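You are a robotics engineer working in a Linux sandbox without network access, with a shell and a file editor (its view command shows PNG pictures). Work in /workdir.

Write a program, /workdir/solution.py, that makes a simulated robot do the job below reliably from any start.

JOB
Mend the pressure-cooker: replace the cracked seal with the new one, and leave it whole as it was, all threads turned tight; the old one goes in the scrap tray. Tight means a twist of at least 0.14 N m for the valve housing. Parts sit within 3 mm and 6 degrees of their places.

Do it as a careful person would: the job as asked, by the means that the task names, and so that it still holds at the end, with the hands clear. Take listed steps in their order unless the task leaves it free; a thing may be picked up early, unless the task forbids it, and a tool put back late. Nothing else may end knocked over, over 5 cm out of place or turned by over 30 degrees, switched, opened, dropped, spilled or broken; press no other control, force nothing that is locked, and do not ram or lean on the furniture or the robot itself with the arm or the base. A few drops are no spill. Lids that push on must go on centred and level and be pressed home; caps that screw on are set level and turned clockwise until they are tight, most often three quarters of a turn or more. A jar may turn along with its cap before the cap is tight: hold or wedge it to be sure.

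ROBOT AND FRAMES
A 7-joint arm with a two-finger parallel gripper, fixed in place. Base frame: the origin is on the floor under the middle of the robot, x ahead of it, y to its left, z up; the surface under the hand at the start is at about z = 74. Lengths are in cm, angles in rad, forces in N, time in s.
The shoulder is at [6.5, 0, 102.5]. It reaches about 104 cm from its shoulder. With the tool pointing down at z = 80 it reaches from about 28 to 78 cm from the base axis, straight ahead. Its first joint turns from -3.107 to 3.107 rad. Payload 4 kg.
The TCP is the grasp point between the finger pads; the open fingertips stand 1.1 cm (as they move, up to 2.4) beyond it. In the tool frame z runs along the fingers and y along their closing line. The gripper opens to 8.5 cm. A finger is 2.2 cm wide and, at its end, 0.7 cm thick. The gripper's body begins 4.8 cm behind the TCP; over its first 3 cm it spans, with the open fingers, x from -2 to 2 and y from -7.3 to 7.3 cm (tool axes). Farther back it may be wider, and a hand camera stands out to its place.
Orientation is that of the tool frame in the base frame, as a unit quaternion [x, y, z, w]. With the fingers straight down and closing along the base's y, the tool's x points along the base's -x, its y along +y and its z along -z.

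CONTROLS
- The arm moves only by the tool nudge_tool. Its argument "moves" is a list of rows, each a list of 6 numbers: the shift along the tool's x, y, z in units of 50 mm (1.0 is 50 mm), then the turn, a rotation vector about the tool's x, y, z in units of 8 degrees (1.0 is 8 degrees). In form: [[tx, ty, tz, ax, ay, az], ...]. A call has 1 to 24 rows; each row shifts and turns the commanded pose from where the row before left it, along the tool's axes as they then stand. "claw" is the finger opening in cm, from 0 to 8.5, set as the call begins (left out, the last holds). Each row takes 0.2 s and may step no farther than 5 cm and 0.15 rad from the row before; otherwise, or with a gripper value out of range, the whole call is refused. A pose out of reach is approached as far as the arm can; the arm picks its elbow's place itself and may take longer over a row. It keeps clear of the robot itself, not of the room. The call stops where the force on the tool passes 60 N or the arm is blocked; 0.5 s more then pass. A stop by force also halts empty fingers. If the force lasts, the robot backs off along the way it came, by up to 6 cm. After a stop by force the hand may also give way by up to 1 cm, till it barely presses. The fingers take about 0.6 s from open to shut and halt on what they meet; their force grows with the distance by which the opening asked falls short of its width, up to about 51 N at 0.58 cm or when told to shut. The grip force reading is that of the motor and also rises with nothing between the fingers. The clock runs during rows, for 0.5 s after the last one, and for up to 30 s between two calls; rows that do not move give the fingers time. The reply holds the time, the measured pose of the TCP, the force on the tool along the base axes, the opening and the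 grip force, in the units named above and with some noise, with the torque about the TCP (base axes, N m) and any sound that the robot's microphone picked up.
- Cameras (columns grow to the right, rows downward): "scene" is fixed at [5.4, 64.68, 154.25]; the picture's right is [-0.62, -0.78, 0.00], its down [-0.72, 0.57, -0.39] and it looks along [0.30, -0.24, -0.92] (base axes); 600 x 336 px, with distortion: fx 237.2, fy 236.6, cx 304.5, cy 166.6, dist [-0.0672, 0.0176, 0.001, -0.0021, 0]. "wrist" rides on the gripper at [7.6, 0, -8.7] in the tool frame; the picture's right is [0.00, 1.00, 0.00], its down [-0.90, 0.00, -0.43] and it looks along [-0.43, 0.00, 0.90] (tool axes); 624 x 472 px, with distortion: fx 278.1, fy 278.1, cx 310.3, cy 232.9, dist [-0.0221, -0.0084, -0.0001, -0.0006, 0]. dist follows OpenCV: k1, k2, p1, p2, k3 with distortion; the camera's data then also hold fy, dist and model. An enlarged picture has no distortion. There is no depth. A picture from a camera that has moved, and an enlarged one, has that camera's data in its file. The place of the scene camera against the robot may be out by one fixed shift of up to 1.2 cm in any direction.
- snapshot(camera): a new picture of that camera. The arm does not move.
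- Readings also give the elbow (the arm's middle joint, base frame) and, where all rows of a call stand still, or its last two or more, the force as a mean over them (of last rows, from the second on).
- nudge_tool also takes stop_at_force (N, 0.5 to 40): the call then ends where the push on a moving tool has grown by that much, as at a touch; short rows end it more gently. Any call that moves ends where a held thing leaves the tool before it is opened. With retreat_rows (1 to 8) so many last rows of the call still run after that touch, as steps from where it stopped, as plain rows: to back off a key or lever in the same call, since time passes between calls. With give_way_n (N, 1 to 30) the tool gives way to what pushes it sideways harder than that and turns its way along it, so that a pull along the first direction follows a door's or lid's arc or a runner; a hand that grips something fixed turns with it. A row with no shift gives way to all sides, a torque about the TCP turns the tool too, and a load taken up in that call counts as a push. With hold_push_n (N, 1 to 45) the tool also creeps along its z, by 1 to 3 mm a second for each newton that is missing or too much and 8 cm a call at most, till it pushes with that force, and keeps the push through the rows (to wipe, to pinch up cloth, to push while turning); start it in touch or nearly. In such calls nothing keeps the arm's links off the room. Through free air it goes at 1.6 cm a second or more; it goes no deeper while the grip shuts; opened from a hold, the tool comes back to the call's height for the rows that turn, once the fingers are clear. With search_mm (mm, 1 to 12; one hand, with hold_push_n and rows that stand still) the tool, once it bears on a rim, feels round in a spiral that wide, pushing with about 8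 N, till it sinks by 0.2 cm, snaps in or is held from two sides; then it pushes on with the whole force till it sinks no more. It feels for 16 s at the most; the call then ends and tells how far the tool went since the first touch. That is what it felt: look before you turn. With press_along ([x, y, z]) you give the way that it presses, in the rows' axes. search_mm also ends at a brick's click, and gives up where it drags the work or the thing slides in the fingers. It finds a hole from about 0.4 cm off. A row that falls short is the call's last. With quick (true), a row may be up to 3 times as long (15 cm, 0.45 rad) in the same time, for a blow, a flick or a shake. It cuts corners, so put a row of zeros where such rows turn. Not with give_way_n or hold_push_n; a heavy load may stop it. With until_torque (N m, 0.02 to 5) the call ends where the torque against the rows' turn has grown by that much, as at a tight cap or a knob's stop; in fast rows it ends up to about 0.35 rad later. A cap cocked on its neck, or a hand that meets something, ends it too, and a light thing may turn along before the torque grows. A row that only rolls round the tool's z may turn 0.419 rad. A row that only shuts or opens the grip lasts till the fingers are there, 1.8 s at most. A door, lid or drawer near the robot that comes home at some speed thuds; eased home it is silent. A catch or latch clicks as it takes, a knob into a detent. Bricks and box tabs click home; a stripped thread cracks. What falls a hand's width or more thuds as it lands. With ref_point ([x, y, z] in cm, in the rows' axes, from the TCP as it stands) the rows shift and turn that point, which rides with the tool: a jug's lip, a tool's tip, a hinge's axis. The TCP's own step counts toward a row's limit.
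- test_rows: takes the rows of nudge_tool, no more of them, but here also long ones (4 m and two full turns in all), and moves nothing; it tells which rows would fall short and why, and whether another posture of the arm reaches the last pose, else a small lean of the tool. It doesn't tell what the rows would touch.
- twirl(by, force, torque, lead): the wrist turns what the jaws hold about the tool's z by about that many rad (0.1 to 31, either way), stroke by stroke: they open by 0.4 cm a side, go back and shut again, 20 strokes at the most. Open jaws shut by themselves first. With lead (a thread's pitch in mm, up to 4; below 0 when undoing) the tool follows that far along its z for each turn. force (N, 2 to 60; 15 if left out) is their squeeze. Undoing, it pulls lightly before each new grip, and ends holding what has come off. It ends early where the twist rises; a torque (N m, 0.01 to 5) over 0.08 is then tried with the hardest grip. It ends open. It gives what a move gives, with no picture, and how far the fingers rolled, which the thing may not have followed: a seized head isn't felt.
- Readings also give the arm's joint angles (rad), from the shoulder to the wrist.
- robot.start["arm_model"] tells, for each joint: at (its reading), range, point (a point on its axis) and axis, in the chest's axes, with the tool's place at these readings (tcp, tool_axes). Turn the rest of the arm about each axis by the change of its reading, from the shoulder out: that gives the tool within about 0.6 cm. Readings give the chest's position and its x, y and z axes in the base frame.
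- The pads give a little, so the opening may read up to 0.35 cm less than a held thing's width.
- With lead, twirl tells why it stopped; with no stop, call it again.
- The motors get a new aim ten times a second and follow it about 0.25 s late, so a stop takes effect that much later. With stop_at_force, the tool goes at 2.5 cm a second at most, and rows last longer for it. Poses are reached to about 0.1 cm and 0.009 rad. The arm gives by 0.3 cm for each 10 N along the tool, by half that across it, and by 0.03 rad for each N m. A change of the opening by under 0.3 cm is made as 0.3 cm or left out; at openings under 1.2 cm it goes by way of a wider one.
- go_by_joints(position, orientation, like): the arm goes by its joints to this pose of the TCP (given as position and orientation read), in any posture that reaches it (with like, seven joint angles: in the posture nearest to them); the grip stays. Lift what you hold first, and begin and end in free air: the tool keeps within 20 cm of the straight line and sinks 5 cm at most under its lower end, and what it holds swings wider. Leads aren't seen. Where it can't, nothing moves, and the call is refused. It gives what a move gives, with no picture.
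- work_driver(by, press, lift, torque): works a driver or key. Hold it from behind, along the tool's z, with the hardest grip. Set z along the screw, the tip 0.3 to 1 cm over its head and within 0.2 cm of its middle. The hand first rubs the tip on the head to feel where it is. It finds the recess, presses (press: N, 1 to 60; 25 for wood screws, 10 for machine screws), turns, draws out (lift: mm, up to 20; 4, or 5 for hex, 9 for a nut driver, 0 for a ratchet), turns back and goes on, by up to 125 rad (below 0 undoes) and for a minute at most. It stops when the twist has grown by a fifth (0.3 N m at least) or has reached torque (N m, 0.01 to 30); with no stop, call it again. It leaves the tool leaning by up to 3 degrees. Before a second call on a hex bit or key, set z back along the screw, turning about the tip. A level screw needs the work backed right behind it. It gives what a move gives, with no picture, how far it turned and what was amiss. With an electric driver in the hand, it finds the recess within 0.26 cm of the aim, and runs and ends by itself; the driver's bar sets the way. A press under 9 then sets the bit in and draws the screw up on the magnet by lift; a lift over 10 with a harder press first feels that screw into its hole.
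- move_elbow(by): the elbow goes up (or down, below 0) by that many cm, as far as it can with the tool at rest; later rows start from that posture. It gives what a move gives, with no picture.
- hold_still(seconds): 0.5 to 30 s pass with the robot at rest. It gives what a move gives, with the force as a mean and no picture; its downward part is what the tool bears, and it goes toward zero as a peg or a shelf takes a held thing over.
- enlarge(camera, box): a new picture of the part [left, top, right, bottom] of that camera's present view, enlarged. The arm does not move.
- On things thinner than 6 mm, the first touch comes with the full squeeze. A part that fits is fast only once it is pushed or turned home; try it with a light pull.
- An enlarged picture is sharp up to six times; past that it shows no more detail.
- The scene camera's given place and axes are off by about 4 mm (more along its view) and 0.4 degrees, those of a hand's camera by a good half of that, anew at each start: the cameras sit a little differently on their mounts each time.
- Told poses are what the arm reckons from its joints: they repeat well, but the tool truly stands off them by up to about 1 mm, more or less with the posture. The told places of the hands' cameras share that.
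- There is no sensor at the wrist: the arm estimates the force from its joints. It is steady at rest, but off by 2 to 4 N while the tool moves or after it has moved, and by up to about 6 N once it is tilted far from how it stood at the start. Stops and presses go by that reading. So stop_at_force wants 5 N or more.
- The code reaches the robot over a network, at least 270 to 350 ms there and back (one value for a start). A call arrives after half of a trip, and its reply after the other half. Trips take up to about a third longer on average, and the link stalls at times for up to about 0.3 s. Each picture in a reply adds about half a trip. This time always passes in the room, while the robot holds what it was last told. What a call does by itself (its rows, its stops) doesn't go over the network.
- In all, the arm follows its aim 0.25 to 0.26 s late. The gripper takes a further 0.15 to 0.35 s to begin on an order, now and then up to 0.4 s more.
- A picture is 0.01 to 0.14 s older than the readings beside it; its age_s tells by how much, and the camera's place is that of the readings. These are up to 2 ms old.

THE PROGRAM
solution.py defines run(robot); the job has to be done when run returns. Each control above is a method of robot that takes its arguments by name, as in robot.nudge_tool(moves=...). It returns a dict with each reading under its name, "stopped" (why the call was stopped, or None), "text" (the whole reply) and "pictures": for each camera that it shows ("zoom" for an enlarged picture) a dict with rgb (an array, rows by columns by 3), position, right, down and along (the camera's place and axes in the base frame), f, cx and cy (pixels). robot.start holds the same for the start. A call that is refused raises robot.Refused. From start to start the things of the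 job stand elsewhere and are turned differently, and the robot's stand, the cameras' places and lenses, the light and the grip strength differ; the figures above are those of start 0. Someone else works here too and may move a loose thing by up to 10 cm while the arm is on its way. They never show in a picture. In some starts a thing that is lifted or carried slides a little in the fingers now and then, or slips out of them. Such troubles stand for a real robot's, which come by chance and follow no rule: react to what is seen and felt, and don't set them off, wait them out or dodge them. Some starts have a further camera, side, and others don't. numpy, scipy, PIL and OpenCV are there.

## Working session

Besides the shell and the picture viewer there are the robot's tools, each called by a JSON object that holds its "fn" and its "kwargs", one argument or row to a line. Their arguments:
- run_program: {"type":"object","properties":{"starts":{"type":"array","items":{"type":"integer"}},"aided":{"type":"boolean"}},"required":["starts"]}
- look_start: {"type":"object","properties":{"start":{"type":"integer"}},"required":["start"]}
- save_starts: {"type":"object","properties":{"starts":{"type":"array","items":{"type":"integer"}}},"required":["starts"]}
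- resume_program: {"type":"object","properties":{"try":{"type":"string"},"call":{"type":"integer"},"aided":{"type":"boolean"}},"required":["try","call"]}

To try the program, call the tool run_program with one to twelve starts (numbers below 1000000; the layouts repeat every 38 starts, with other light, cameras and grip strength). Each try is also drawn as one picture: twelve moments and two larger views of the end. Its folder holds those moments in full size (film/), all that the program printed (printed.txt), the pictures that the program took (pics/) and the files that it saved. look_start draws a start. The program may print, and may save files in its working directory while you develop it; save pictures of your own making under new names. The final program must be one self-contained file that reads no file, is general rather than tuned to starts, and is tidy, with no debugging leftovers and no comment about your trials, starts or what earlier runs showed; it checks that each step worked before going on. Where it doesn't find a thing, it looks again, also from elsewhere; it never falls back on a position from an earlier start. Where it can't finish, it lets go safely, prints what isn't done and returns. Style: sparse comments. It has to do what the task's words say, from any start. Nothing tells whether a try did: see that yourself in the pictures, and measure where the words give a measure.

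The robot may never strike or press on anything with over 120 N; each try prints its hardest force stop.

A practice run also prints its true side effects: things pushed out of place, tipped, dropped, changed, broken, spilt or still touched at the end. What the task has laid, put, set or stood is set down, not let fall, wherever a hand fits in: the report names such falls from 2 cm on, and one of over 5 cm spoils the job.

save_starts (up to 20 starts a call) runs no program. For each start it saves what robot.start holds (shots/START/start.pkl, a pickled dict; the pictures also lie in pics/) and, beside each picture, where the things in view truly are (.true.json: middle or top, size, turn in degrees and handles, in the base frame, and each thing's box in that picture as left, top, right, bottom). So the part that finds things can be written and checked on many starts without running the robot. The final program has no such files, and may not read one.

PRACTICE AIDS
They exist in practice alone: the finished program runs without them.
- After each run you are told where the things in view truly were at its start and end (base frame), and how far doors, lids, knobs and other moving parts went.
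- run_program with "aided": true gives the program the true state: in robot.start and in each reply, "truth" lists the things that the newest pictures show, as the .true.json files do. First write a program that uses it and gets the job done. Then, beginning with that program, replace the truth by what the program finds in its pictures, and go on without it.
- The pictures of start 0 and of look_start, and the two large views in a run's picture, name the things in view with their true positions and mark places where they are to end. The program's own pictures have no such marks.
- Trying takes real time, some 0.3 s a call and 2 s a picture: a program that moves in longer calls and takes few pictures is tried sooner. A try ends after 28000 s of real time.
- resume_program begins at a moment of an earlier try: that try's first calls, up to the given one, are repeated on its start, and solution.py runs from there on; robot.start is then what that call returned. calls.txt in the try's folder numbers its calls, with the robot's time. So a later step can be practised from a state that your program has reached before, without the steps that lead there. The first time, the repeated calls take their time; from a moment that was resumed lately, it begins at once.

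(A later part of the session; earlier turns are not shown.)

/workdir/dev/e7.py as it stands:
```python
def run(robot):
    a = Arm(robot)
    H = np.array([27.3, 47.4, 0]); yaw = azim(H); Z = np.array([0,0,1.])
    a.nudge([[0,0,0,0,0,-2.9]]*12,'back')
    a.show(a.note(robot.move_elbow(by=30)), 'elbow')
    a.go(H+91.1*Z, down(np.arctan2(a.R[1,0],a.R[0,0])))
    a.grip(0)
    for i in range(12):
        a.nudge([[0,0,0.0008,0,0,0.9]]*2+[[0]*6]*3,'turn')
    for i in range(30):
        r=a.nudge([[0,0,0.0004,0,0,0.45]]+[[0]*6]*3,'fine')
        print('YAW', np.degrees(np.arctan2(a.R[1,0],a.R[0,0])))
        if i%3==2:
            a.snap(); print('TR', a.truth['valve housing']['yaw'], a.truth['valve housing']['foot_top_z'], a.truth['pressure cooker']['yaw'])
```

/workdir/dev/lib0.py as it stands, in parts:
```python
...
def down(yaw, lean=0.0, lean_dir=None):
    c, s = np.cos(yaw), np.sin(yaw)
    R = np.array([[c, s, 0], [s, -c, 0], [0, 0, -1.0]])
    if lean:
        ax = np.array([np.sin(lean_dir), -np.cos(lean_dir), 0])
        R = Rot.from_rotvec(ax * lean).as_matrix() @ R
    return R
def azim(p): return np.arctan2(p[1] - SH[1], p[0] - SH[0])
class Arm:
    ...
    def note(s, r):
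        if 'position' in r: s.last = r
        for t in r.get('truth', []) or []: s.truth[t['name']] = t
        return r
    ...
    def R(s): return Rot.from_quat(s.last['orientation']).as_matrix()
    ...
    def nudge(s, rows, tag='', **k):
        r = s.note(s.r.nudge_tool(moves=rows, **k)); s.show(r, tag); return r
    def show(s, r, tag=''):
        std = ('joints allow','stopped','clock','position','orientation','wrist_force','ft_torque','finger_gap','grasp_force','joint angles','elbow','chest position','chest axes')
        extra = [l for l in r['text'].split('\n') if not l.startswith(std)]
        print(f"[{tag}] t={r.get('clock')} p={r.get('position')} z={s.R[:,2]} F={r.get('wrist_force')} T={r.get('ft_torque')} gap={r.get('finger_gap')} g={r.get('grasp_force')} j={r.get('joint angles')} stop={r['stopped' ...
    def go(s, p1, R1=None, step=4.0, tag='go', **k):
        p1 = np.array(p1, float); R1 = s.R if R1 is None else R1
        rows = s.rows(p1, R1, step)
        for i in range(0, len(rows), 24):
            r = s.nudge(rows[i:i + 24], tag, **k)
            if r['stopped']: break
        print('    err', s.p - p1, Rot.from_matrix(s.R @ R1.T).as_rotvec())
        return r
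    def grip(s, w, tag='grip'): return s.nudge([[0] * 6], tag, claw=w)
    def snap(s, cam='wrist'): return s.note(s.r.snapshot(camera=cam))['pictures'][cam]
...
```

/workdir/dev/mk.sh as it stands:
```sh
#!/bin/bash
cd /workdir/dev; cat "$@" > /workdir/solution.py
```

{"fn": "resume_program", "kwargs": {
  "try": "011_start0",
  "call": 178,
  "aided": true
}}

```text
start 0: the program ran to its end; ended at 517 s after 56 calls; force stops 0; side effects: cooker housing is still touched; picture: runs/012_start0/film.png
truly, at the start (base frame, cm): pressure cooker middle [25.6, 52.1, 81.7], turned 109.0 degrees; new seal middle [51.8, 37.3, 74.4], turned 127.0 degrees; valve plunger middle [27.3, 47.4, 91.1], turned 109.0 degrees; steam hood middle [27.3, 47.4, 89.2], turned 109.0 degrees; cooker scrap top [61.9, 42.1, 74.4], turned -57.0 degrees
truly, at the end (base frame, cm): pressure cooker middle [25.6, 52.1, 81.8], turned 109.0 degrees; valve plunger middle [27.3, 47.4, 91.1], turned 110.0 degrees; valve housing middle [27.3, 47.4, 89.1], turned -8.0 degrees; steam hood middle [50.0, 24.1, 76.6], turned 72.0 degrees; cracked seal middle [61.9, 42.2, 74.8], turned 74.0 degrees; cooker scrap top [61.9, 42.2, 74.4], turned -57.0 degrees; scrap tray middle [61.9, 42.2, 75.3], turned -57.0 degrees; leaflet middle [66.4, 68.2, 87.3], turned -35.0 degrees
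] z=[ 0.001 -0.002 -1.   ] F=[0.7, -2.4, -1.3] T=[-0.01, 0.27, 0.12] gap=3.96 g=50.0 j=[1.583, 0.702, 0.763, 1.471, -0.501, 1.173, -2.55] stop=None ['mean force: [0.56, -2.58, -1.21]']
YAW -103.48602199575612
TR 24.0 [87.1, 91.1] 109.0
[fine] t=503.1 p=[27.3, 47.33, 90.9] z=[ 0.002 -0.003 -1.   ] F=[0.7, -0.2, -4.4] T=[0.09, 0.16, -0.05] gap=3.96 g=49.9 j=[1.592, 0.705, 0.778, 1.471, -0.511, 1.176, -2.608] stop=None ['mean force: [0.66, -0.67, -2.28]']
YAW -107.15386218163795
[fine] t=504.7 p=[27.3, 47.34, 90.9] z=[ 0.002 -0.003 -1.   ] F=[0.8, -0.6, -7.4] T=[0.08, 0.22, -0.04] gap=3.96 g=49.6 j=[1.599, 0.709, 0.792, 1.471, -0.52, 1.182, -2.662] stop=None ['mean force: [1.02, -0.59, -7.47]']
YAW -110.68234172116216
[fine] t=506.3 p=[27.3, 47.34, 90.9] z=[ 0.    -0.004 -1.   ] F=[0.1, -0.3, -8.6] T=[0.06, 0.04, 0.01] gap=3.96 g=49.2 j=[1.606, 0.714, 0.806, 1.471, -0.531, 1.187, -2.716] stop=None ['mean force: [0.15, -0.43, -8.45]']
YAW -114.24068690356994
TR 13.0 [87.1, 91.1] 109.0
[fine] t=508.3 p=[27.3, 47.34, 90.89] z=[ 0.    -0.004 -1.   ] F=[0.8, -0.4, -8.7] T=[0.15, 0.33, 0.1] gap=3.96 g=49.6 j=[1.613, 0.719, 0.82, 1.471, -0.541, 1.192, -2.768] stop=None ['mean force: [0.58, -0.29, -8.7]']
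YAW -117.7386605028716
[fine] t=509.9 p=[27.3, 47.34, 90.89] z=[ 0.    -0.004 -1.   ] F=[0.5, -0.7, -7.6] T=[0.23, 0.19, 0.07] gap=3.96 g=49.8 j=[1.628, 0.73, 0.855, 1.47, -0.564, 1.204, -2.813] stop=None ['mean force: [0.71, -0.6, -7.61]']
YAW -121.43460916600988
[fine] t=511.5 p=[27.3, 47.35, 90.89] z=[ 0.    -0.004 -1.   ] F=[0.9, -0.6, -7.2] T=[0.13, 0.24, 0.11] gap=3.96 g=49.8 j=[1.634, 0.735, 0.869, 1.47, -0.574, 1.21, -2.868] stop=None ['mean force: [0.94, -0.69, -7.02]']
YAW -124.97414978403376
TR 3.0 [87.1, 91.1] 109.0
[fine] t=513.6 p=[27.3, 47.35, 90.89] z=[-0.001 -0.007 -1.   ] F=[1.3, -0.9, -7.0] T=[0.26, 0.29, 0.18] gap=3.96 g=49.6 j=[1.641, 0.74, 0.883, 1.47, -0.585, 1.216, -2.923] stop=None ['mean force: [1.12, -1.12, -6.82]']
YAW -128.56162658413254
[fine] t=515.1 p=[27.3, 47.35, 90.89] z=[-0.001 -0.007 -1.   ] F=[0.6, -0.7, -6.9] T=[0.1, 0.16, 0.2] gap=3.96 g=49.8 j=[1.646, 0.745, 0.897, 1.47, -0.595, 1.222, -2.976] stop=None ['mean force: [0.59, -0.88, -7.13]']
YAW -131.9942917170581
[fine] t=516.7 p=[27.3, 47.36, 90.89] z=[-0.002 -0.005 -1.   ] F=[1.0, 0.0, -7.0] T=[0.11, 0.15, 0.14] gap=3.96 g=49.7 j=[1.667, 0.763, 0.946, 1.47, -0.632, 1.241, -3.014] stop=None ['mean force: [1.29, 0.06, -7.2]']
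YAW -135.84444534794932
TR -8.0 [87.1, 91.1] 109.0
```

```bash
cd /workdir; cat runs/012_start0/printed.txt | sed 's/j=\[[^]]*\]//; s/z=\[[^]]*\]//; s/.mean force[^]]*\].//; s/stop=None//; s/ p=\[[^]]*\]//' | cut -c1-120 | tr '\n' ' ' | sed 's/\[turn\]/\n/g; s/\[fine\]/\nf/g'
```

```text
[back] t=436.4  F=[0.8, -1.4, -1.7] T=[0.3, 0.06, 0.21] gap=5.81 g=0.1   [] [elbow] t=439.1  F=[1.2, -0.5, -1.9] T=[0.19, 0.0, -0.01] gap=5.81 g=0.0   ['out of reach, approached as far as the arm  [go] t=440.2  F=[1.6, -1.2, -1.4] T=[0.27, 0.2, 0.04] gap=5.81 g=0.1   []     err [-0.05  0.01 -0.08] [0. 0. 0.] [grip] t=442.3  F=[1.8, -1.0, -1.4] T=[0.24, 0.21, 0.07] gap=3.96 g=50.6   [] 
 t=444.1  F=[0.5, -0.8, -2.1] T=[0.38, 0.15, 0.04] gap=3.96 g=49.8   [] 
 t=445.9  F=[0.9, -0.1, -0.6] T=[0.14, -0.04, 0.04] gap=3.96 g=50.5   [] 
 t=447.7  F=[1.3, -0.6, -1.2] T=[0.15, 0.2, 0.03] gap=3.96 g=51.0   [] 
 t=449.5  F=[2.7, 2.3, -1.3] T=[0.01, 0.35, -0.01] gap=3.96 g=50.3   [] 
 t=451.3  F=[1.9, 2.4, -1.3] T=[0.04, -0.04, 0.09] gap=3.96 g=50.6   [] 
 t=453.1  F=[2.2, 3.1, -2.6] T=[-0.11, 0.27, 0.05] gap=3.96 g=50.5   [] 
 t=454.9  F=[2.4, 2.8, -2.4] T=[-0.07, 0.22, 0.11] gap=3.96 g=50.4   [] 
 t=456.7  F=[2.5, -0.7, -1.0] T=[0.34, -0.06, 0.14] gap=3.96 g=50.1   [] 
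 t=458.6  F=[3.4, 1.3, 0.1] T=[-0.1, 0.07, 0.12] gap=3.96 g=50.7   [] 
 t=460.4  F=[2.5, -2.8, 0.2] T=[0.43, 0.18, -0.05] gap=3.96 g=50.5   [] 
 t=462.2  F=[2.2, -1.5, -0.7] T=[0.06, -0.02, 0.07] gap=3.96 g=50.6   [] 
 t=464.0  F=[2.0, -2.5, -0.6] T=[0.29, 0.01, -0.07] gap=3.96 g=50.6   [] 
f t=465.6  F=[3.1, -3.2, -1.4] T=[0.4, 0.31, 0.01] gap=3.96 g=50.4   [] YAW -32.048188902941895 
f t=467.2  F=[3.2, -1.2, -1.7] T=[0.07, 0.15, 0.03] gap=3.96 g=50.5   [] YAW -35.528613438385534 
f t=468.8  F=[3.2, -1.0, -1.5] T=[0.0, 0.18, 0.07] gap=3.96 g=49.9   [] YAW -38.89910155491657 TR 88.0 [87.2, 91.2] 109.0 
f t=470.8  F=[3.6, -1.4, -1.2] T=[0.02, 0.04, 0.03] gap=3.96 g=50.7   [] YAW -42.56041699247051 
f t=472.4  F=[2.6, -2.0, -0.9] T=[0.15, 0.15, 0.15] gap=3.96 g=49.6   [] YAW -46.15652218350559 
f t=474.0  F=[2.3, -1.4, -0.6] T=[0.01, -0.05, -0.04] gap=3.96 g=50.0   [] YAW -49.542321410488256 TR 77.0 [87.2, 91.2] 109.0 
f t=476.1  F=[2.8, -1.7, -0.2] T=[0.21, 0.08, 0.16] gap=3.96 g=49.6   [] YAW -53.38650491554077 
f t=477.7  F=[4.5, -2.2, -0.8] T=[0.11, 0.23, 0.02] gap=3.96 g=50.2   [] YAW -56.818908669754535 
f t=479.3  F=[4.4, -1.5, -0.7] T=[0.1, 0.38, -0.04] gap=3.96 g=50.4   [] YAW -60.66981150357353 TR 66.0 [87.2, 91.2] 109.0 
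f t=481.4  F=[4.5, -1.7, -1.2] T=[0.1, 0.44, 0.0] gap=3.96 g=50.0   [] YAW -64.26604595911128 
f t=483.0  F=[4.7, -1.6, -1.0] T=[0.17, 0.22, 0.05] gap=3.96 g=50.0   [] YAW -67.5710678276547 
f t=484.6  F=[5.1, -2.0, -1.0] T=[0.08, 0.35, -0.02] gap=3.96 g=49.7   [] YAW -71.28861718456997 TR 56.0 [87.2, 91.2] 109.0 
f t=486.6  F=[5.2, -1.2, -0.8] T=[-0.03, 0.27, -0.05] gap=3.96 g=50.0   [] YAW -74.88572799531153 
f t=488.2  F=[4.1, -1.4, -1.1] T=[0.18, 0.19, 0.03] gap=3.96 g=49.8   [] YAW -78.39359207714607 
f t=489.8  F=[4.9, -1.8, -1.1] T=[0.16, 0.35, -0.03] gap=3.96 g=50.1   [] YAW -82.21024529747389 TR 45.0 [87.1, 91.1] 109.0 
f t=491.8  F=[4.2, -1.3, -1.0] T=[0.17, 0.19, -0.03] gap=3.96 g=50.0   [] YAW -85.54204651044094 
f t=493.4  F=[2.2, -2.9, 0.0] T=[0.2, 0.21, 0.05] gap=3.96 g=50.3   [] YAW -89.51393255394619 
f t=495.0  F=[2.0, -3.3, -0.3] T=[0.12, -0.01, 0.11] gap=3.96 g=49.9   [] YAW -93.00010251019953 TR 34.0 [87.1, 91.1] 109.0 
f t=497.0  F=[0.9, -2.3, -0.1] T=[0.06, 0.06, 0.03] gap=3.96 g=50.1   [] YAW -96.40014056846893 
f t=498.7  F=[-0.3, -2.4, -1.3] T=[0.14, 0.09, 0.09] gap=3.96 g=50.5   [] YAW -99.97814097614203 
f t=500.3  F=[0.7, -2.4, -1.3] T=[-0.01, 0.27, 0.12] gap=3.96 g=50.0   [] YAW -103.48602199575612 TR 24.0 [87.1, 91.1] 109.0 
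f t=503.1  F=[0.7, -0.2, -4.4] T=[0.09, 0.16, -0.05] gap=3.96 g=49.9   [] YAW -107.15386218163795 
f t=504.7  F=[0.8, -0.6, -7.4] T=[0.08, 0.22, -0.04] gap=3.96 g=49.6   [] YAW -110.68234172116216 
f t=506.3  F=[0.1, -0.3, -8.6] T=[0.06, 0.04, 0.01] gap=3.96 g=49.2   [] YAW -114.24068690356994 TR 13.0 [87.1, 91.1] 109.0 
f t=508.3  F=[0.8, -0.4, -8.7] T=[0.15, 0.33, 0.1] gap=3.96 g=49.6   [] YAW -117.7386605028716 
f t=509.9  F=[0.5, -0.7, -7.6] T=[0.23, 0.19, 0.07] gap=3.96 g=49.8   [] YAW -121.43460916600988 
f t=511.5  F=[0.9, -0.6, -7.2] T=[0.13, 0.24, 0.11] gap=3.96 g=49.8   [] YAW -124.97414978403376 TR 3.0 [87.1, 91.1] 109.0 
f t=513.6  F=[1.3, -0.9, -7.0] T=[0.26, 0.29, 0.18] gap=3.96 g=49.6   [] YAW -128.56162658413254 
f t=515.1  F=[0.6, -0.7, -6.9] T=[0.1, 0.16, 0.2] gap=3.96 g=49.8   [] YAW -131.9942917170581 
f t=516.7  F=[1.0, 0.0, -7.0] T=[0.11, 0.15, 0.14] gap=3.96 g=49.7   [] YAW -135.84444534794932 TR -8.0 [87.1, 91.1] 109.0 
```

```bash
cd /workdir; tail -1 runs/012_start0/calls.txt; cat > dev/e8.py <<'E'
def run(robot):
    a = Arm(robot); a.show=lambda *x:None
    H = np.array([27.3, 47.4, 0]); yaw = azim(H); Z = np.array([0,0,1.])
    a.grip(5.5)
    a.nudge([[0,0,0,0,0,-2.9]]*11,'back')
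    a.note(robot.move_elbow(by=30))
    a.go(H+90.9*Z, down(np.arctan2(a.R[1,0],a.R[0,0])))
    a.grip(0)
    def rep(r):
        a.snap(); print('Y %.1f'%np.degrees(np.arctan2(a.R[1,0],a.R[0,0])), 'F',r['wrist_force'],'Tz',r['ft_torque'][2],'z',r['position'][2],'hous', a.truth['valve housing']['yaw'], a.truth['valve housing']['foot_top_z'][0], 'cook', a.truth['pressure cooker']['yaw'], [l for l in r['text'].split('\n') if 'heard' in l or 'mean' in l], r['stopped'])
    for i in range(8):
        rep(a.nudge([[0,0,0.0,0,0,0.6]]+[[0]*6]*2))
    print('press')
    for i in range(3):
        rep(a.nudge([[0,0,0.06,0,0,0]]+[[0]*6]*2))
        for k in range(4): rep(a.nudge([[0,0,0.0,0,0,0.6]]+[[0]*6]*2))
E
dev/mk.sh lib0.py e8.py
```

```text
234 517.0 s snapshot
```

{"fn": "resume_program", "kwargs": {
  "try": "012_start0",
  "call": 234,
  "aided": true
}}

```text
start 0: the program ran to its end; ended at 573 s after 51 calls; force stops 0; side effects: cooker housing is still touched; picture: runs/013_start0/film.png
truly, at the start (base frame, cm): pressure cooker middle [25.6, 52.1, 81.7], turned 109.0 degrees; new seal middle [51.8, 37.3, 74.4], turned 127.0 degrees; valve plunger middle [27.3, 47.4, 91.1], turned 109.0 degrees; steam hood middle [27.3, 47.4, 89.2], turned 109.0 degrees; cooker scrap top [61.9, 42.1, 74.4], turned -57.0 degrees
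truly, at the end (base frame, cm): pressure cooker middle [26.5, 52.4, 81.7], turned 99.0 degrees; valve plunger middle [27.2, 47.5, 91.1], turned 100.0 degrees; valve housing middle [27.2, 47.5, 89.1], turned -32.0 degrees; cracked seal middle [61.9, 42.2, 74.8], turned 74.0 degrees; cooker scrap top [61.9, 42.2, 74.4], turned -57.0 degrees; scrap tray middle [61.9, 42.2, 75.3], turned -57.0 degrees; leaflet middle [66.4, 68.2, 87.3], turned -35.0 degrees
z 0.19 z 90.88 hous -12.0 87.1 cook 109.0 ['mean force: [0.8, 0.52, -0.31]'] None
Y 110.0 F [0.7, 1.7, -1.3] Tz 0.26 z 90.88 hous -17.0 87.1 cook 109.0 ['mean force: [0.89, 1.39, -1.33]'] None
Y 105.4 F [1.1, 1.6, -1.1] Tz 0.16 z 90.87 hous -22.0 87.1 cook 109.0 ['mean force: [1.03, 1.72, -1.08]'] None
Y 101.0 F [1.4, 0.4, -0.5] Tz 0.61 z 90.87 hous -22.0 87.1 cook 109.0 ['mean force: [1.44, 0.44, -0.32]'] None
Y 95.7 F [0.5, 0.4, 0.1] Tz 0.5 z 90.87 hous -22.0 87.1 cook 109.0 ['mean force: [0.63, 0.19, 0.0]'] None
Y 90.6 F [-0.3, -0.2, -1.4] Tz 0.21 z 90.86 hous -22.0 87.1 cook 109.0 ['mean force: [-0.31, -0.07, -1.29]'] None
Y 85.7 F [0.3, -0.2, -1.5] Tz -0.03 z 90.86 hous -22.0 87.1 cook 109.0 ['mean force: [0.41, -0.12, -1.54]'] None
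Y 82.0 F [0.1, 0.6, -2.0] Tz 0.74 z 90.86 hous -23.0 87.1 cook 108.0 ['mean force: [-0.15, 0.57, -2.09]'] None
press
Y 81.9 F [-0.5, -1.0, 2.9] Tz 0.71 z 90.86 hous -23.0 87.1 cook 108.0 ['mean force: [-0.55, -1.07, 3.03]'] None
Y 77.2 F [-0.4, -0.8, 3.9] Tz 0.94 z 90.83 hous -26.0 87.1 cook 105.0 ['mean force: [-0.22, -0.73, 3.72]'] None
Y 72.6 F [0.3, 0.3, 3.7] Tz 0.71 z 90.82 hous -29.0 87.1 cook 102.0 ['mean force: [0.35, 0.39, 3.93]'] None
Y 67.6 F [2.3, -2.2, 3.2] Tz 1.0 z 90.79 hous -31.0 87.1 cook 100.0 ['mean force: [1.98, -1.98, 3.3]'] None
Y 62.5 F [1.2, -2.7, 2.3] Tz 0.64 z 90.79 hous -31.0 87.1 cook 100.0 ['mean force: [1.05, -2.61, 2.27]'] None
Y 62.4 F [0.3, -4.5, 7.5] Tz 0.58 z 90.78 hous -31.0 87.1 cook 99.0 ['mean force: [0.37, -4.58, 7.47]'] None
Y 57.5 F [0.7, -1.6, 5.2] Tz 0.58 z 90.74 hous -31.0 87.1 cook 99.0 ['mean force: [0.84, -1.83, 5.53]'] None
Y 52.5 F [0.9, -2.2, 6.5] Tz 0.2 z 90.68 hous -31.0 87.1 cook 99.0 ['mean force: [0.89, -2.23, 6.32]'] None
Y 47.0 F [1.8, -0.3, 5.7] Tz 0.1 z 90.64 hous -31.0 87.1 cook 99.0 ['mean force: [1.52, -0.51, 5.82]'] None
Y 43.3 F [1.5, -0.5, 6.2] Tz 0.48 z 90.63 hous -32.0 87.1 cook 99.0 ['mean force: [1.56, -0.48, 6.16]'] None
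Y 43.2 F [1.6, -0.7, 10.9] Tz 0.41 z 90.63 hous -32.0 87.1 cook 99.0 ['mean force: [1.49, -0.75, 10.65]'] None
Y 39.0 F [0.6, 0.0, 10.5] Tz 0.88 z 90.59 hous -32.0 87.1 cook 99.0 ['mean force: [0.61, 0.14, 10.42]'] None
Y 34.0 F [0.4, 0.0, 8.4] Tz 0.75 z 90.52 hous -32.0 87.1 cook 99.0 ['mean force: [0.28, -0.04, 8.52]'] None
Y 28.7 F [1.1, 0.6, 6.7] Tz 0.53 z 90.42 hous -32.0 87.1 cook 99.0 ['mean force: [1.06, 0.58, 6.93]'] None
Y 23.5 F [0.8, 1.2, 6.9] Tz 0.59 z 90.37 hous -32.0 87.1 cook 99.0 ['mean force: [0.75, 0.88, 7.06]'] None
```

```bash
cd /workdir; cat runs/013_start0/printed.txt | sed 's/.mean force[^]]*\].//' | cut -c1-150
```

```text
    err [-0.01 -0.01 -0.02] [-0.002 -0.003  0.   ]
Y 114.9 F [0.7, 0.6, -0.4] Tz 0.19 z 90.88 hous -12.0 87.1 cook 109.0 [] None
Y 110.0 F [0.7, 1.7, -1.3] Tz 0.26 z 90.88 hous -17.0 87.1 cook 109.0 [] None
Y 105.4 F [1.1, 1.6, -1.1] Tz 0.16 z 90.87 hous -22.0 87.1 cook 109.0 [] None
Y 101.0 F [1.4, 0.4, -0.5] Tz 0.61 z 90.87 hous -22.0 87.1 cook 109.0 [] None
Y 95.7 F [0.5, 0.4, 0.1] Tz 0.5 z 90.87 hous -22.0 87.1 cook 109.0 [] None
Y 90.6 F [-0.3, -0.2, -1.4] Tz 0.21 z 90.86 hous -22.0 87.1 cook 109.0 [] None
Y 85.7 F [0.3, -0.2, -1.5] Tz -0.03 z 90.86 hous -22.0 87.1 cook 109.0 [] None
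Y 82.0 F [0.1, 0.6, -2.0] Tz 0.74 z 90.86 hous -23.0 87.1 cook 108.0 [] None
press
Y 81.9 F [-0.5, -1.0, 2.9] Tz 0.71 z 90.86 hous -23.0 87.1 cook 108.0 [] None
Y 77.2 F [-0.4, -0.8, 3.9] Tz 0.94 z 90.83 hous -26.0 87.1 cook 105.0 [] None
Y 72.6 F [0.3, 0.3, 3.7] Tz 0.71 z 90.82 hous -29.0 87.1 cook 102.0 [] None
Y 67.6 F [2.3, -2.2, 3.2] Tz 1.0 z 90.79 hous -31.0 87.1 cook 100.0 [] None
Y 62.5 F [1.2, -2.7, 2.3] Tz 0.64 z 90.79 hous -31.0 87.1 cook 100.0 [] None
Y 62.4 F [0.3, -4.5, 7.5] Tz 0.58 z 90.78 hous -31.0 87.1 cook 99.0 [] None
Y 57.5 F [0.7, -1.6, 5.2] Tz 0.58 z 90.74 hous -31.0 87.1 cook 99.0 [] None
Y 52.5 F [0.9, -2.2, 6.5] Tz 0.2 z 90.68 hous -31.0 87.1 cook 99.0 [] None
Y 47.0 F [1.8, -0.3, 5.7] Tz 0.1 z 90.64 hous -31.0 87.1 cook 99.0 [] None
Y 43.3 F [1.5, -0.5, 6.2] Tz 0.48 z 90.63 hous -32.0 87.1 cook 99.0 [] None
Y 43.2 F [1.6, -0.7, 10.9] Tz 0.41 z 90.63 hous -32.0 87.1 cook 99.0 [] None
Y 39.0 F [0.6, 0.0, 10.5] Tz 0.88 z 90.59 hous -32.0 87.1 cook 99.0 [] None
Y 34.0 F [0.4, 0.0, 8.4] Tz 0.75 z 90.52 hous -32.0 87.1 cook 99.0 [] None
Y 28.7 F [1.1, 0.6, 6.7] Tz 0.53 z 90.42 hous -32.0 87.1 cook 99.0 [] None
Y 23.5 F [0.8, 1.2, 6.9] Tz 0.59 z 90.37 hous -32.0 87.1 cook 99.0 [] None
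```

```bash
cd /workdir
cat > dev/arm.py <<'E'
import cv2
import numpy as np
from scipy import ndimage, optimize
from scipy.spatial.transform import Rotation

UP = np.array([0.0, 0.0, 1.0])
TABLE = 74.0
WRIST = 30.95      # last bending joint to TCP
STRETCH = 72.3     # comfortable shoulder-to-wrist distance
STILL = [0.0] * 6


class Trouble(Exception):
    """A step did not work; the state has to be looked at again."""


def unit(v):
    return np.asarray(v, float) / np.linalg.norm(v)


def wrap(angle):
    return (angle + np.pi) % (2 * np.pi) - np.pi


def at(xy, z):
    return np.array([xy[0], xy[1], z], float)


def heading(angle):
    return np.array([np.cos(angle), np.sin(angle), 0.0])


def turn_by(rotvec):
    return Rotation.from_rotvec(rotvec).as_matrix()


def swing(a, b):
    """Rotation vector of the shortest turn from direction a to direction b."""
    axis = np.cross(a, b)
    sine = np.linalg.norm(axis)
    return axis * np.arctan2(sine, a @ b) / max(sine, 1e-9)


def pointing_down(yaw):
    return np.column_stack([heading(yaw), heading(yaw - np.pi / 2), -UP])


def tip_reach(gap):
    """How far the fingertips stand beyond the TCP at this opening."""
    return np.sqrt(5.715 ** 2 - (gap / 2 - 0.52) ** 2) - 3.3


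class Arm:
    def __init__(self, robot):
        self.robot = robot
        self.state = robot.start
        self.shoulder = np.array(robot.start["chest position"]) + [6.0, 0.0, 0.0]

    def call(self, control, **args):
        reply = getattr(self.robot, control)(**args)
        if "position" in reply:
            self.state = reply
        return reply

    @property
    def p(self):
        return np.array(self.state["position"], float)

    @property
    def R(self):
        return Rotation.from_quat(self.state["orientation"]).as_matrix()

    @property
    def gap(self):
        return self.state["finger_gap"]

    @property
    def joints(self):
        return np.array(self.state["joint angles"])

    def bearing(self, p):
        return np.arctan2(p[1] - self.shoulder[1], p[0] - self.shoulder[0])

    def radius(self, p):
        return np.hypot(p[1] - self.shoulder[1], p[0] - self.shoulder[0])

    def stretch(self, p, R):
        return np.linalg.norm(p - WRIST * R[:, 2] - self.shoulder)

    def lean_out(self, p, R, limit=STRETCH):
        """R, leaned away from the robot as far as reaching p demands."""
        axis = heading(self.bearing(p) - np.pi / 2)
        for lean in np.arange(0, 1.1, 0.004):
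            leaned = turn_by(axis * lean) @ R
            if self.stretch(p, leaned) <= limit:
                break
        return leaned

    def facing(self, p, roll=0.0):
        """Fingers down; at roll 0 the camera is on the side away from the robot."""
        return pointing_down(self.bearing(p) + roll)

    def split(self, p, R):
        tilt = swing(-UP, R[:, 2])
        x = turn_by(-tilt) @ R[:, 0]
        return tilt, wrap(np.arctan2(x[1], x[0]) - self.bearing(p))

    def roll_now(self):
        j = self.joints
        guess = j[6] - 0.5 * j[2]
        return guess + wrap(self.split(self.p, self.R)[1] - guess)

    def rows(self, poses, step):
        rows, p0, R0 = [], self.p, self.R
        for p1, R1 in poses:
            turn = Rotation.from_matrix(R0.T @ R1).as_rotvec()
            n = int(max(np.linalg.norm(p1 - p0) / step, np.linalg.norm(turn) / 0.145)) + 1
            for i in range(n):
                shift = (R0 @ turn_by(turn * i / n)).T @ (p1 - p0) / n
                rows.append([float(v) for v in (*shift / 5, *turn / n / np.radians(8))])
            p0, R0 = p1, R1
        return rows

    def nudge(self, rows, **options):
        for i in range(0, len(rows), 24):
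            reply = self.call("nudge_tool", moves=rows[i:i + 24], **options)
            if reply["stopped"] or "out of reach" in reply["text"]:
                break
        return reply

    def line(self, p, R=None, step=2.0, **options):
        return self.nudge(self.rows([(p, self.R if R is None else R)], step), **options)

    def settle(self, p, R, within=0.05):
        for _ in range(3):
            tilt = np.linalg.norm(swing(self.R[:, 2], R[:, 2]))
            if np.linalg.norm(self.p - p) < within and tilt < 0.008:
                return
            self.nudge(self.rows([(p, R)], 1.0) + [STILL])

    def travel(self, points, R, step=3.5, **options):
        """Follow a polyline through free air, ending in orientation R."""
        points = np.array([self.p, *points])
        run = np.r_[0, np.cumsum(np.linalg.norm(np.diff(points, axis=0), axis=1) + 1e-6)]
        (tilt0, _), roll0 = self.split(self.p, self.R), self.roll_now()
        tilt1, roll1 = self.split(points[-1], R)
        limit = max(STRETCH, self.stretch(self.p, self.R), self.stretch(points[-1], R)) + 0.02
        sweep = abs(roll1 - roll0) + np.linalg.norm(tilt1 - tilt0)
        n = int(max(run[-1] / step, sweep / 0.13) * 1.05) + 1
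        poses = []
        for s in np.linspace(0, 1, n + 1)[1:]:
            p = np.array([np.interp(s * run[-1], run, c) for c in points.T])
            between = turn_by(tilt0 + s * (tilt1 - tilt0)) @ self.facing(p, roll0 + s * (roll1 - roll0))
            poses.append((p, self.lean_out(p, between, limit)))
        reply = self.nudge(self.rows(poses, 4.8), **options)
        if reply["stopped"] or np.linalg.norm(self.p - points[-1]) > 1.5:
            raise Trouble("the arm did not arrive")

    def grip(self, gap):
        self.nudge([STILL], claw=gap)
        return self.gap

    def load(self):
        """Force and torque on the tool at rest."""
        reply = self.nudge([STILL] * 3)
        return np.array(reply["mean force"]), np.array(reply["ft_torque"])

    def roll(self, angle, rate=0.24, lead=0.0, **options):
        """Turn about the tool's z (clockwise from above if positive), following a thread's lead."""
        n = int(abs(angle) / rate) + 1
        turn = [0.0] * 5 + [float(angle / n / np.radians(8))]
        rows = [turn] * n
        if lead:
            rows.insert(n // 2, [0.0, 0.0, float(lead * angle / (2 * np.pi) / 5), 0.0, 0.0, 0.0])
        return self.nudge(rows, **options)

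E
cat > dev/aid1.py <<'E'
import pickle
REC = []
TR = {}
class DevArm(Arm):
    def call(self, control, **args):
        r = Arm.call(self, control, **args)
        for t in r.get('truth', []) or []: TR[t['name']] = dict(t, t=self.state['clock'])
        if 'position' in r:
            std = ('joints allow','stopped','mean force','clock','position','orientation','wrist_force','ft_torque','finger_gap','grasp_force','joint angles','elbow','chest position','chest axes')
            extra = [l[:110] for l in r['text'].split('\n') if not l.startswith(std)]
            a = {k: v for k, v in args.items() if k != 'moves'}
            print(f"  t={r['clock']} {control[:5]}{len(args.get('moves',[]))} {a} p={r['position']} F={r['wrist_force']} Tz={r['ft_torque'][2]} gap={r['finger_gap']} g={r['grasp_force']} j={np.round(r['joint angles'],2).tolist()} {(r['stopped'] or '')[:60]} {extra or ''}")
        return r
    def rec(self, tag, r):
        name, pic = list(r['pictures'].items())[0]
        q = dict(pic); q['rgb'] = cv2.imencode('.png', pic['rgb'])[1]
        REC.append(dict(tag=tag, cam=name, pic=q, p=self.p, R=self.R, gap=self.gap, truth=r.get('truth'), all=dict(TR), t=self.state['clock']))
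        return pic
    def snap(self, tag, cam='wrist'): return self.rec(tag, self.call('snapshot', camera=cam))
    def zoom(self, tag, P, rad):
        d = self.R.T @ (P - self.p) - [7.6, 0, -8.7]
        z = d @ [-0.4315, 0, 0.9021]; u = 310 + 278 * d[1] / z; v = 233 + 278 * (d @ [-0.9021, 0, -0.4315]) / z
        h = max(39, 278 * rad / z); w = h * 624 / 472
        box = [int(np.clip(x, 0, m)) for x, m in zip((u - w, v - h, u + w, v + h), (624, 472) * 2)]
        return self.rec(tag, self.call('enlarge', camera='wrist', box=box))

def project(pic,P):
    d=np.asarray(P,float)-pic['position']; z=d@pic['along']; z=np.maximum(z,1e-3)
    x=d@pic['right']/z; y=d@pic['down']/z
    if 'dist' in pic:
        k1,k2,p1,p2,k3=pic['dist']; r2=np.minimum(x*x+y*y,4); s=1+r2*(k1+r2*(k2+r2*k3))
        x,y=x*s+2*p1*x*y+p2*(r2+2*x*x), y*s+p1*(r2+2*y*y)+2*p2*x*y
    return np.stack([pic['cx']+pic['f']*x,pic['cy']+pic.get('fy',pic['f'])*y],-1)

def parking(a, pics, H, others):
    X, Y = np.meshgrid(np.arange(-40, 100.), np.arange(-100, 100.), indexing='ij')
    free = np.zeros(X.shape, bool)
    for pic in pics:
        uv = project(pic, np.stack([X, Y, 0 * X + 74], -1)).astype(np.float32)
        hsv = cv2.cvtColor(cv2.remap(cv2.blur(pic['rgb'], (3, 3)), uv[..., 0], uv[..., 1], cv2.INTER_LINEAR), cv2.COLOR_RGB2HSV)
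        free |= (hsv[..., 0] > 55) & (hsv[..., 0] < 92) & (hsv[..., 1] > 45) & (hsv[..., 2] > 35)
    room = ndimage.distance_transform_edt(free)
    r = np.hypot(X - 6, Y); dH = np.hypot(X - H[0], Y - H[1]); spots = []
    for k in range(3):
        cost = dH + 10 * np.maximum(0, 9 - room) + 10 * np.maximum(0, 21 - dH) + 10 * np.maximum(0, r - 66) + 10 * np.maximum(0, 38 - r)
        for o in others + spots: cost += 10 * np.maximum(0, 10 - np.hypot(X - o[0], Y - o[1]))
        i = np.unravel_index(cost.argmin(), cost.shape); spots.append(np.array([X[i], Y[i], 0]))
    return spots

H_ = {'steam hood': 5.3, 'valve housing': 4.0, 'valve plunger': 4.1, 'cracked seal': 0.9, 'new seal': 0.9}
HOME = {'steam hood': 86.5, 'valve housing': 87.1, 'valve plunger': 89.0, 'cracked seal': 88.1, 'new seal': 88.1}
GZ = {'steam hood': 3.6, 'valve housing': 3.1, 'valve plunger': 4.0, 'cracked seal': 2.52, 'new seal': 2.52}
OPEN = {'steam hood': 8, 'valve housing': 6, 'valve plunger': 3, 'cracked seal': 4.2, 'new seal': 4.2}
SHUT = {'new seal': 2.2}
RAD = {'steam hood': 4.2, 'valve housing': 3.2, 'valve plunger': 2.8, 'cracked seal': 2.2, 'new seal': 2.2}

def job(a):
    for t in a.robot.start['truth']: TR[t['name']] = t
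    def C(n): return np.array(TR[n].get('centre', TR[n].get('top')), float)
    def say(tag, *names):
        print('##', tag, a.state['clock'], [(n, TR[n].get('centre', TR[n].get('top')), TR[n].get('tilt'), TR[n].get('yaw'), TR[n].get('t')) for n in names if n in TR])
    def hop(p, R, z=98.5, **k):
        q = a.p; pts = [at(q, max(q[2], z)), at(p, max(p[2], z)), p]
        if np.hypot(*(q - p)[:2]) < 8: pts = [p]
        a.travel(pts, R, **k)
    H = C('steam hood')
    mid = (H * 2 + C('cooker scrap')) / 3; b = a.bearing(mid)
    S = at(a.shoulder + 52 * heading(b), 114)
    a.travel([at(a.p, 114), S], turn_by(heading(b - np.pi / 2) * 0.25) @ a.facing(S))
    pics = [a.snap('survey'), a.snap('survey', 'scene')]
    H = C('steam hood'); say('survey', *TR)
    spots = dict(zip(['valve plunger', 'valve housing', 'steam hood'], parking(a, pics, H, [C('new seal')])))
    print(spots)
    p = at(H, 102); a.travel([at(H, 108), p], a.lean_out(p, a.facing(H))); a.snap('valve high')
    for roll, z in ((-1.9, 96), (1.9, 96), (0, 96)):
        H = C('steam hood'); a.travel([at(H, z)], a.facing(H, roll)); a.load(); a.snap('calib'); a.zoom('calib', at(H, 90.5), 4.2)
    say('calib', 'steam hood', 'pressure cooker')
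    def inhand(n, tag):
        a.zoom(tag + ' ' + n, a.p + a.R[:, 2] * (GZ[n] - H_[n] * 0.7), RAD[n])
        off = a.R.T @ (C(n) - a.p) if n in TR else None
        print('## INHAND', tag, n, a.state['clock'], None if off is None else np.round(off, 2), TR.get(n, {}).get('tilt'), 'gap', a.gap, 'seen', TR.get(n, {}).get('t'))
        if a.state['grasp_force'] < 2.5 or a.gap < 0.3:
            a.call('hold_still', seconds=3); a.snap('lost'); a.snap('lost', 'scene'); say('LOST ' + n, *TR)
            raise Trouble('lost ' + n)
        return off
    def set_down(n, P, floor=74.0):
        p = at(P, floor + GZ[n] + 1.5); R = a.lean_out(p, a.facing(p))
        hop(p, R); inhand(n, 'carried')
        a.line(at(P, floor + GZ[n] - 0.8), step=0.3, stop_at_force=6); a.grip(OPEN[n] if n != 'cracked seal' else 3.6)
        p = at(P, floor + H_[n] + 6); a.travel([p], a.lean_out(p, R)); a.zoom('parked ' + n, at(P, floor + H_[n] / 2), RAD[n] + 1); say('parked', n)
    def valve(n):
        nonlocal H
        hop(at(H, 96), a.facing(H), claw=OPEN[n]); a.snap('valve ' + n); a.zoom('valve ' + n, at(H, HOME[n] + H_[n] * 0.6), RAD[n] + 0.5); H = C(n); say('valve', n, 'pressure cooker')
        p = at(H, HOME[n] + GZ[n]); a.line(p, a.facing(H)); a.settle(p, a.facing(H))
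    def pick(n):
        for k in range(3):
            P = C(n); p = at(P, 74 + H_[n] + 7); hop(p, a.lean_out(p, a.facing(p)), claw=OPEN[n]); a.snap('pick ' + n); say('pick', n)
            if np.linalg.norm(C(n) - P) < 1: break
            print('## MOVED', n, P, C(n))
        a.zoom('pick ' + n, C(n), RAD[n] + 1)
        p = at(C(n), 74 + GZ[n]); R = a.lean_out(p, a.facing(p), 73); a.line(p, R); a.settle(p, R); a.grip(SHUT.get(n, 0))
        a.line(p + 3 * UP); inhand(n, 'lifted')
    def offer(n, clear):
        R = a.facing(H); p = at(H, clear + GZ[n]); hop(p, R, z=max(p[2], 96)); a.settle(p, R)
        a.snap('offer ' + n); off = inhand(n, 'offer'); say('offer', 'pressure cooker', 'valve plunger')
        shift = R @ off; shift[2] = 0
        if np.linalg.norm(shift) > 0.12: p = p - shift; a.settle(p, R)
        return p, R
    def back(n):
        a.line(at(H, 96), a.facing(H)); a.snap('fitted ' + n); a.zoom('fitted ' + n, at(H, HOME[n] + H_[n] * 0.6), RAD[n] + 0.5); say('fitted', n, 'pressure cooker')

    n = 'steam hood'; valve(n); a.grip(0); a.zoom('gripped ' + n, at(H, 90.5), 4.2)
    for k in range(9):
        r = a.nudge([[0, 0, -0.04, 0, 0, 0], STILL])
        if 'pop' in r['text']: break
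    print('## hood pull', k)
    a.line(at(H, 97.3), step=1.5); inhand(n, 'lifted'); set_down(n, spots[n])
    n = 'valve housing'; valve(n)
    for k in range(8):
        a.roll(a.roll_now() + 2.3); z = min(a.p[2], 90.7); a.settle(at(H, z), a.facing(H, a.roll_now())); a.grip(0)
        a.roll(-4.6, lead=0.2)
        if k >= 3:
            r = a.line(a.p + 1.2 * UP, step=0.2, stop_at_force=7)
            if not r['stopped']: break
        a.grip(5.2)
    print('## strokes', k + 1)
    a.line(at(H, 96.8), step=1.5); a.roll(a.roll_now()); inhand(n, 'lifted'); set_down(n, spots[n])
    n = 'valve plunger'; valve(n); a.grip(0); a.line(a.p + 2.5 * UP, step=1); inhand(n, 'lifted'); set_down(n, spots[n])
    n = 'cracked seal'; valve(n); a.grip(0)
    for k in range(6): a.nudge([[0, 0, -0.06, 0, 0, 0], STILL])
    a.line(at(H, 95), step=1); inhand(n, 'lifted'); a.zoom('bare', at(H, 88.7), 2.7); a.snap('bare'); a.snap('tray', 'scene')
    T = C('cooker scrap'); p = at(T, 90); hop(p, a.lean_out(p, a.facing(p))); a.snap('tray'); say('tray', 'cooker scrap'); inhand(n, 'carried')
    set_down(n, C('cooker scrap'), 74.4)
    n = 'new seal'; pick(n); p, R = offer(n, 92.5); a.zoom('bare', at(H, 88.7), 2.7)
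    a.line(at(p, 92.7)); a.line(at(p, 90.3), step=0.25, stop_at_force=8); a.zoom('on ' + n, at(H, 89.5), 2.2); a.grip(4); a.line(at(H, 93.5)); a.zoom('perched ' + n, at(H, 89.5), 2.2); say('perched', n)
    a.settle(at(H, 93.2), R); a.grip(1.5)
    a.line(at(H, 90.4), step=0.2, stop_at_force=25); a.load(); back(n)
    n = 'valve plunger'; pick(n); p, R = offer(n, 91.5); a.line(at(p, 92.4), step=0.3, stop_at_force=6); a.grip(3); back(n)
    n = 'valve housing'; pick(n); p, R = offer(n, 93.7); a.line(at(p, 90.2), step=0.4, stop_at_force=7); a.zoom('on ' + n, at(H, 91), 3.2); say('on', n)
    for k in range(8):
        a.grip(5.2); a.roll(a.roll_now() - 2.3); a.settle(at(H, 90.4), a.facing(H, a.roll_now())); a.grip(0); a.load()
        r = a.roll(4.6, rate=0.24 if k < 3 else 0.12, lead=0.2, until_torque=0.35); a.load()
        a.zoom('screw', at(H, 91), 3.2); say('screw', n, 'pressure cooker')
        if r['stopped'] and k > 2: break
    a.grip(6); a.line(at(H, 96)); a.roll(a.roll_now()); H = C(n); back(n)
    n = 'steam hood'; pick(n); p, R = offer(n, 93.6); a.line(at(p, 89.8), step=0.4, stop_at_force=7); say('on')
    for k in range(9):
        r = a.nudge([[0, 0, 0.04, 0, 0, 0], STILL])
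        if 'click' in r['text'] or r['wrist_force'][2] > 45: break
    a.grip(8); back(n)

def run(robot):
    a = DevArm(robot)
    try: job(a)
    except Trouble as e: print('## TROUBLE', e)
    finally: pickle.dump(REC, open('rec.pkl', 'wb'))
    print('\n' * 1500)
E
dev/mk.sh arm.py aid1.py
```

```text
(no output)
```

{"fn": "run_program", "kwargs": {
  "starts": [1,2],
  "aided": true
}}

```text
start 1: the program ran to its end; ended at 444 s after 267 calls; force stops 0; side effects: none; picture: runs/014_start1/film.png
truly, at the start (base frame, cm): pressure cooker middle [43.0, 59.3, 81.7], turned 131.0 degrees; new seal middle [41.0, 37.0, 74.4], turned -92.0 degrees; valve plunger middle [46.3, 55.5, 91.1], turned 131.0 degrees; steam hood middle [46.3, 55.5, 89.2], turned 131.0 degrees; cooker scrap top [62.4, 32.3, 74.4], turned -61.0 degrees
truly, at the end (base frame, cm): pressure cooker middle [43.0, 59.4, 81.7], turned 130.0 degrees; new seal middle [46.3, 55.7, 89.4], turned -87.0 degrees; valve plunger middle [51.2, 69.6, 74.9], turned -86.0 degrees; valve housing middle [46.2, 55.5, 89.1], turned -121.0 degrees; steam hood middle [46.2, 55.6, 89.3], turned 131.0 degrees; cracked seal middle [62.3, 32.4, 74.8], turned 104.0 degrees; cooker scrap top [62.5, 32.4, 74.4], turned -61.0 degrees; leaflet middle [64.4, 71.4, 87.3], turned -43.0 degrees; scrap tray middle [62.5, 32.4, 75.3], turned -61.0 degrees
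1.09, -0.21, 0.53, 0.19, 1.53, -0.06]  
  t=435.9 nudge2 {} p=[46.21, 55.51, 90.19] F=[-4.4, -5.5, 13.7] Tz=-0.14 gap=5.25 g=37.5 j=[0.9, 1.09, -0.21, 0.53, 0.19, 1.53, -0.06]  
  t=437.1 nudge2 {} p=[46.21, 55.51, 90.18] F=[-4.8, -6.1, 16.1] Tz=-0.13 gap=5.25 g=37.8 j=[0.9, 1.09, -0.21, 0.53, 0.19, 1.53, -0.06]  
  t=438.3 nudge2 {} p=[46.21, 55.51, 90.18] F=[-5.2, -6.6, 18.4] Tz=-0.13 gap=5.25 g=37.9 j=[0.9, 1.09, -0.21, 0.53, 0.19, 1.53, -0.06]  
  t=439.5 nudge2 {} p=[46.21, 55.51, 90.18] F=[-5.6, -7.2, 20.7] Tz=-0.13 gap=5.25 g=38.1 j=[0.9, 1.09, -0.21, 0.53, 0.19, 1.53, -0.06]  
  t=441.8 nudge1 {'claw': 8} p=[46.21, 55.5, 90.2] F=[0.0, -0.9, -0.9] Tz=-0.19 gap=8.03 g=0.0 j=[0.9, 1.08, -0.21, 0.54, 0.19, 1.52, -0.06]  
  t=443.2 nudge3 {} p=[46.18, 55.53, 94.1] F=[-0.5, -1.0, -2.2] Tz=-0.01 gap=8.03 g=0.1 j=[0.91, 1.1, -0.21, 0.38, 0.18, 1.68, -0.04]  
## fitted 443.2 [('steam hood', [46.2, 55.6, 89.3], 0, 131.0, 443.2), ('pressure cooker', [43.0, 59.4, 81.7], 0, 130.0, 443.2)]

start 2: the program ran to its end; ended at 448 s after 269 calls; force stops 0; side effects: none; picture: runs/014_start2/film.png
truly, at the start (base frame, cm): pressure cooker middle [31.7, -64.6, 81.7], turned -30.0 degrees; new seal middle [4.5, -57.8, 74.4], turned 94.0 degrees; steam hood middle [27.4, -62.1, 89.2], turned -30.0 degrees; cooker scrap top [-1.4, -80.8, 74.4], turned -152.0 degrees
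truly, at the end (base frame, cm): pressure cooker middle [31.6, -64.8, 81.7], turned -34.0 degrees; valve plunger middle [27.5, -62.0, 91.1], turned -35.0 degrees; valve housing middle [27.5, -62.0, 89.1], turned 75.0 degrees; steam hood middle [27.5, -62.0, 89.2], turned -30.0 degrees; cracked seal middle [-1.4, -81.5, 74.8], turned -56.0 degrees; cooker scrap top [-1.4, -80.9, 74.4], turned -152.0 degrees; scrap tray middle [-1.4, -80.9, 75.3], turned -152.0 degrees; leaflet middle [19.0, -104.4, 87.3], turned -169.0 degrees
0.96, 0.3, 0.79, -0.25, 1.41, 0.12]  
  t=439.8 nudge2 {} p=[27.51, -61.93, 90.29] F=[1.7, 2.3, 16.0] Tz=0.03 gap=5.37 g=40.6 j=[-1.14, 0.96, 0.3, 0.79, -0.25, 1.4, 0.12]  
  t=441.0 nudge2 {} p=[27.51, -61.93, 90.28] F=[1.5, 3.2, 18.7] Tz=0.03 gap=5.37 g=40.8 j=[-1.14, 0.96, 0.3, 0.8, -0.25, 1.4, 0.12]  
  t=442.2 nudge2 {} p=[27.51, -61.93, 90.28] F=[1.4, 3.9, 21.1] Tz=0.03 gap=5.37 g=40.5 j=[-1.14, 0.96, 0.3, 0.8, -0.25, 1.4, 0.12]  
  t=443.4 nudge2 {} p=[27.52, -61.89, 90.19] F=[0.7, 4.9, 22.5] Tz=0.02 gap=5.37 g=40.6 j=[-1.14, 0.96, 0.3, 0.8, -0.25, 1.4, 0.12]  ['heard: snap']
  t=445.2 nudge1 {'claw': 8} p=[27.52, -61.88, 90.19] F=[2.1, -1.9, 0.2] Tz=0.02 gap=8.03 g=0.1 j=[-1.14, 0.96, 0.3, 0.81, -0.25, 1.39, 0.12]  
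  t=446.6 nudge3 {} p=[27.41, -62.05, 94.29] F=[1.0, -0.9, -1.0] Tz=0.0 gap=8.03 g=0.1 j=[-1.15, 0.97, 0.3, 0.65, -0.24, 1.56, 0.09]  
## fitted 446.6 [('steam hood', [27.5, -62.0, 89.2], 0, -30.0, 446.6), ('pressure cooker', [31.6, -64.8, 81.7], 0, -34.0, 446.6)]
```

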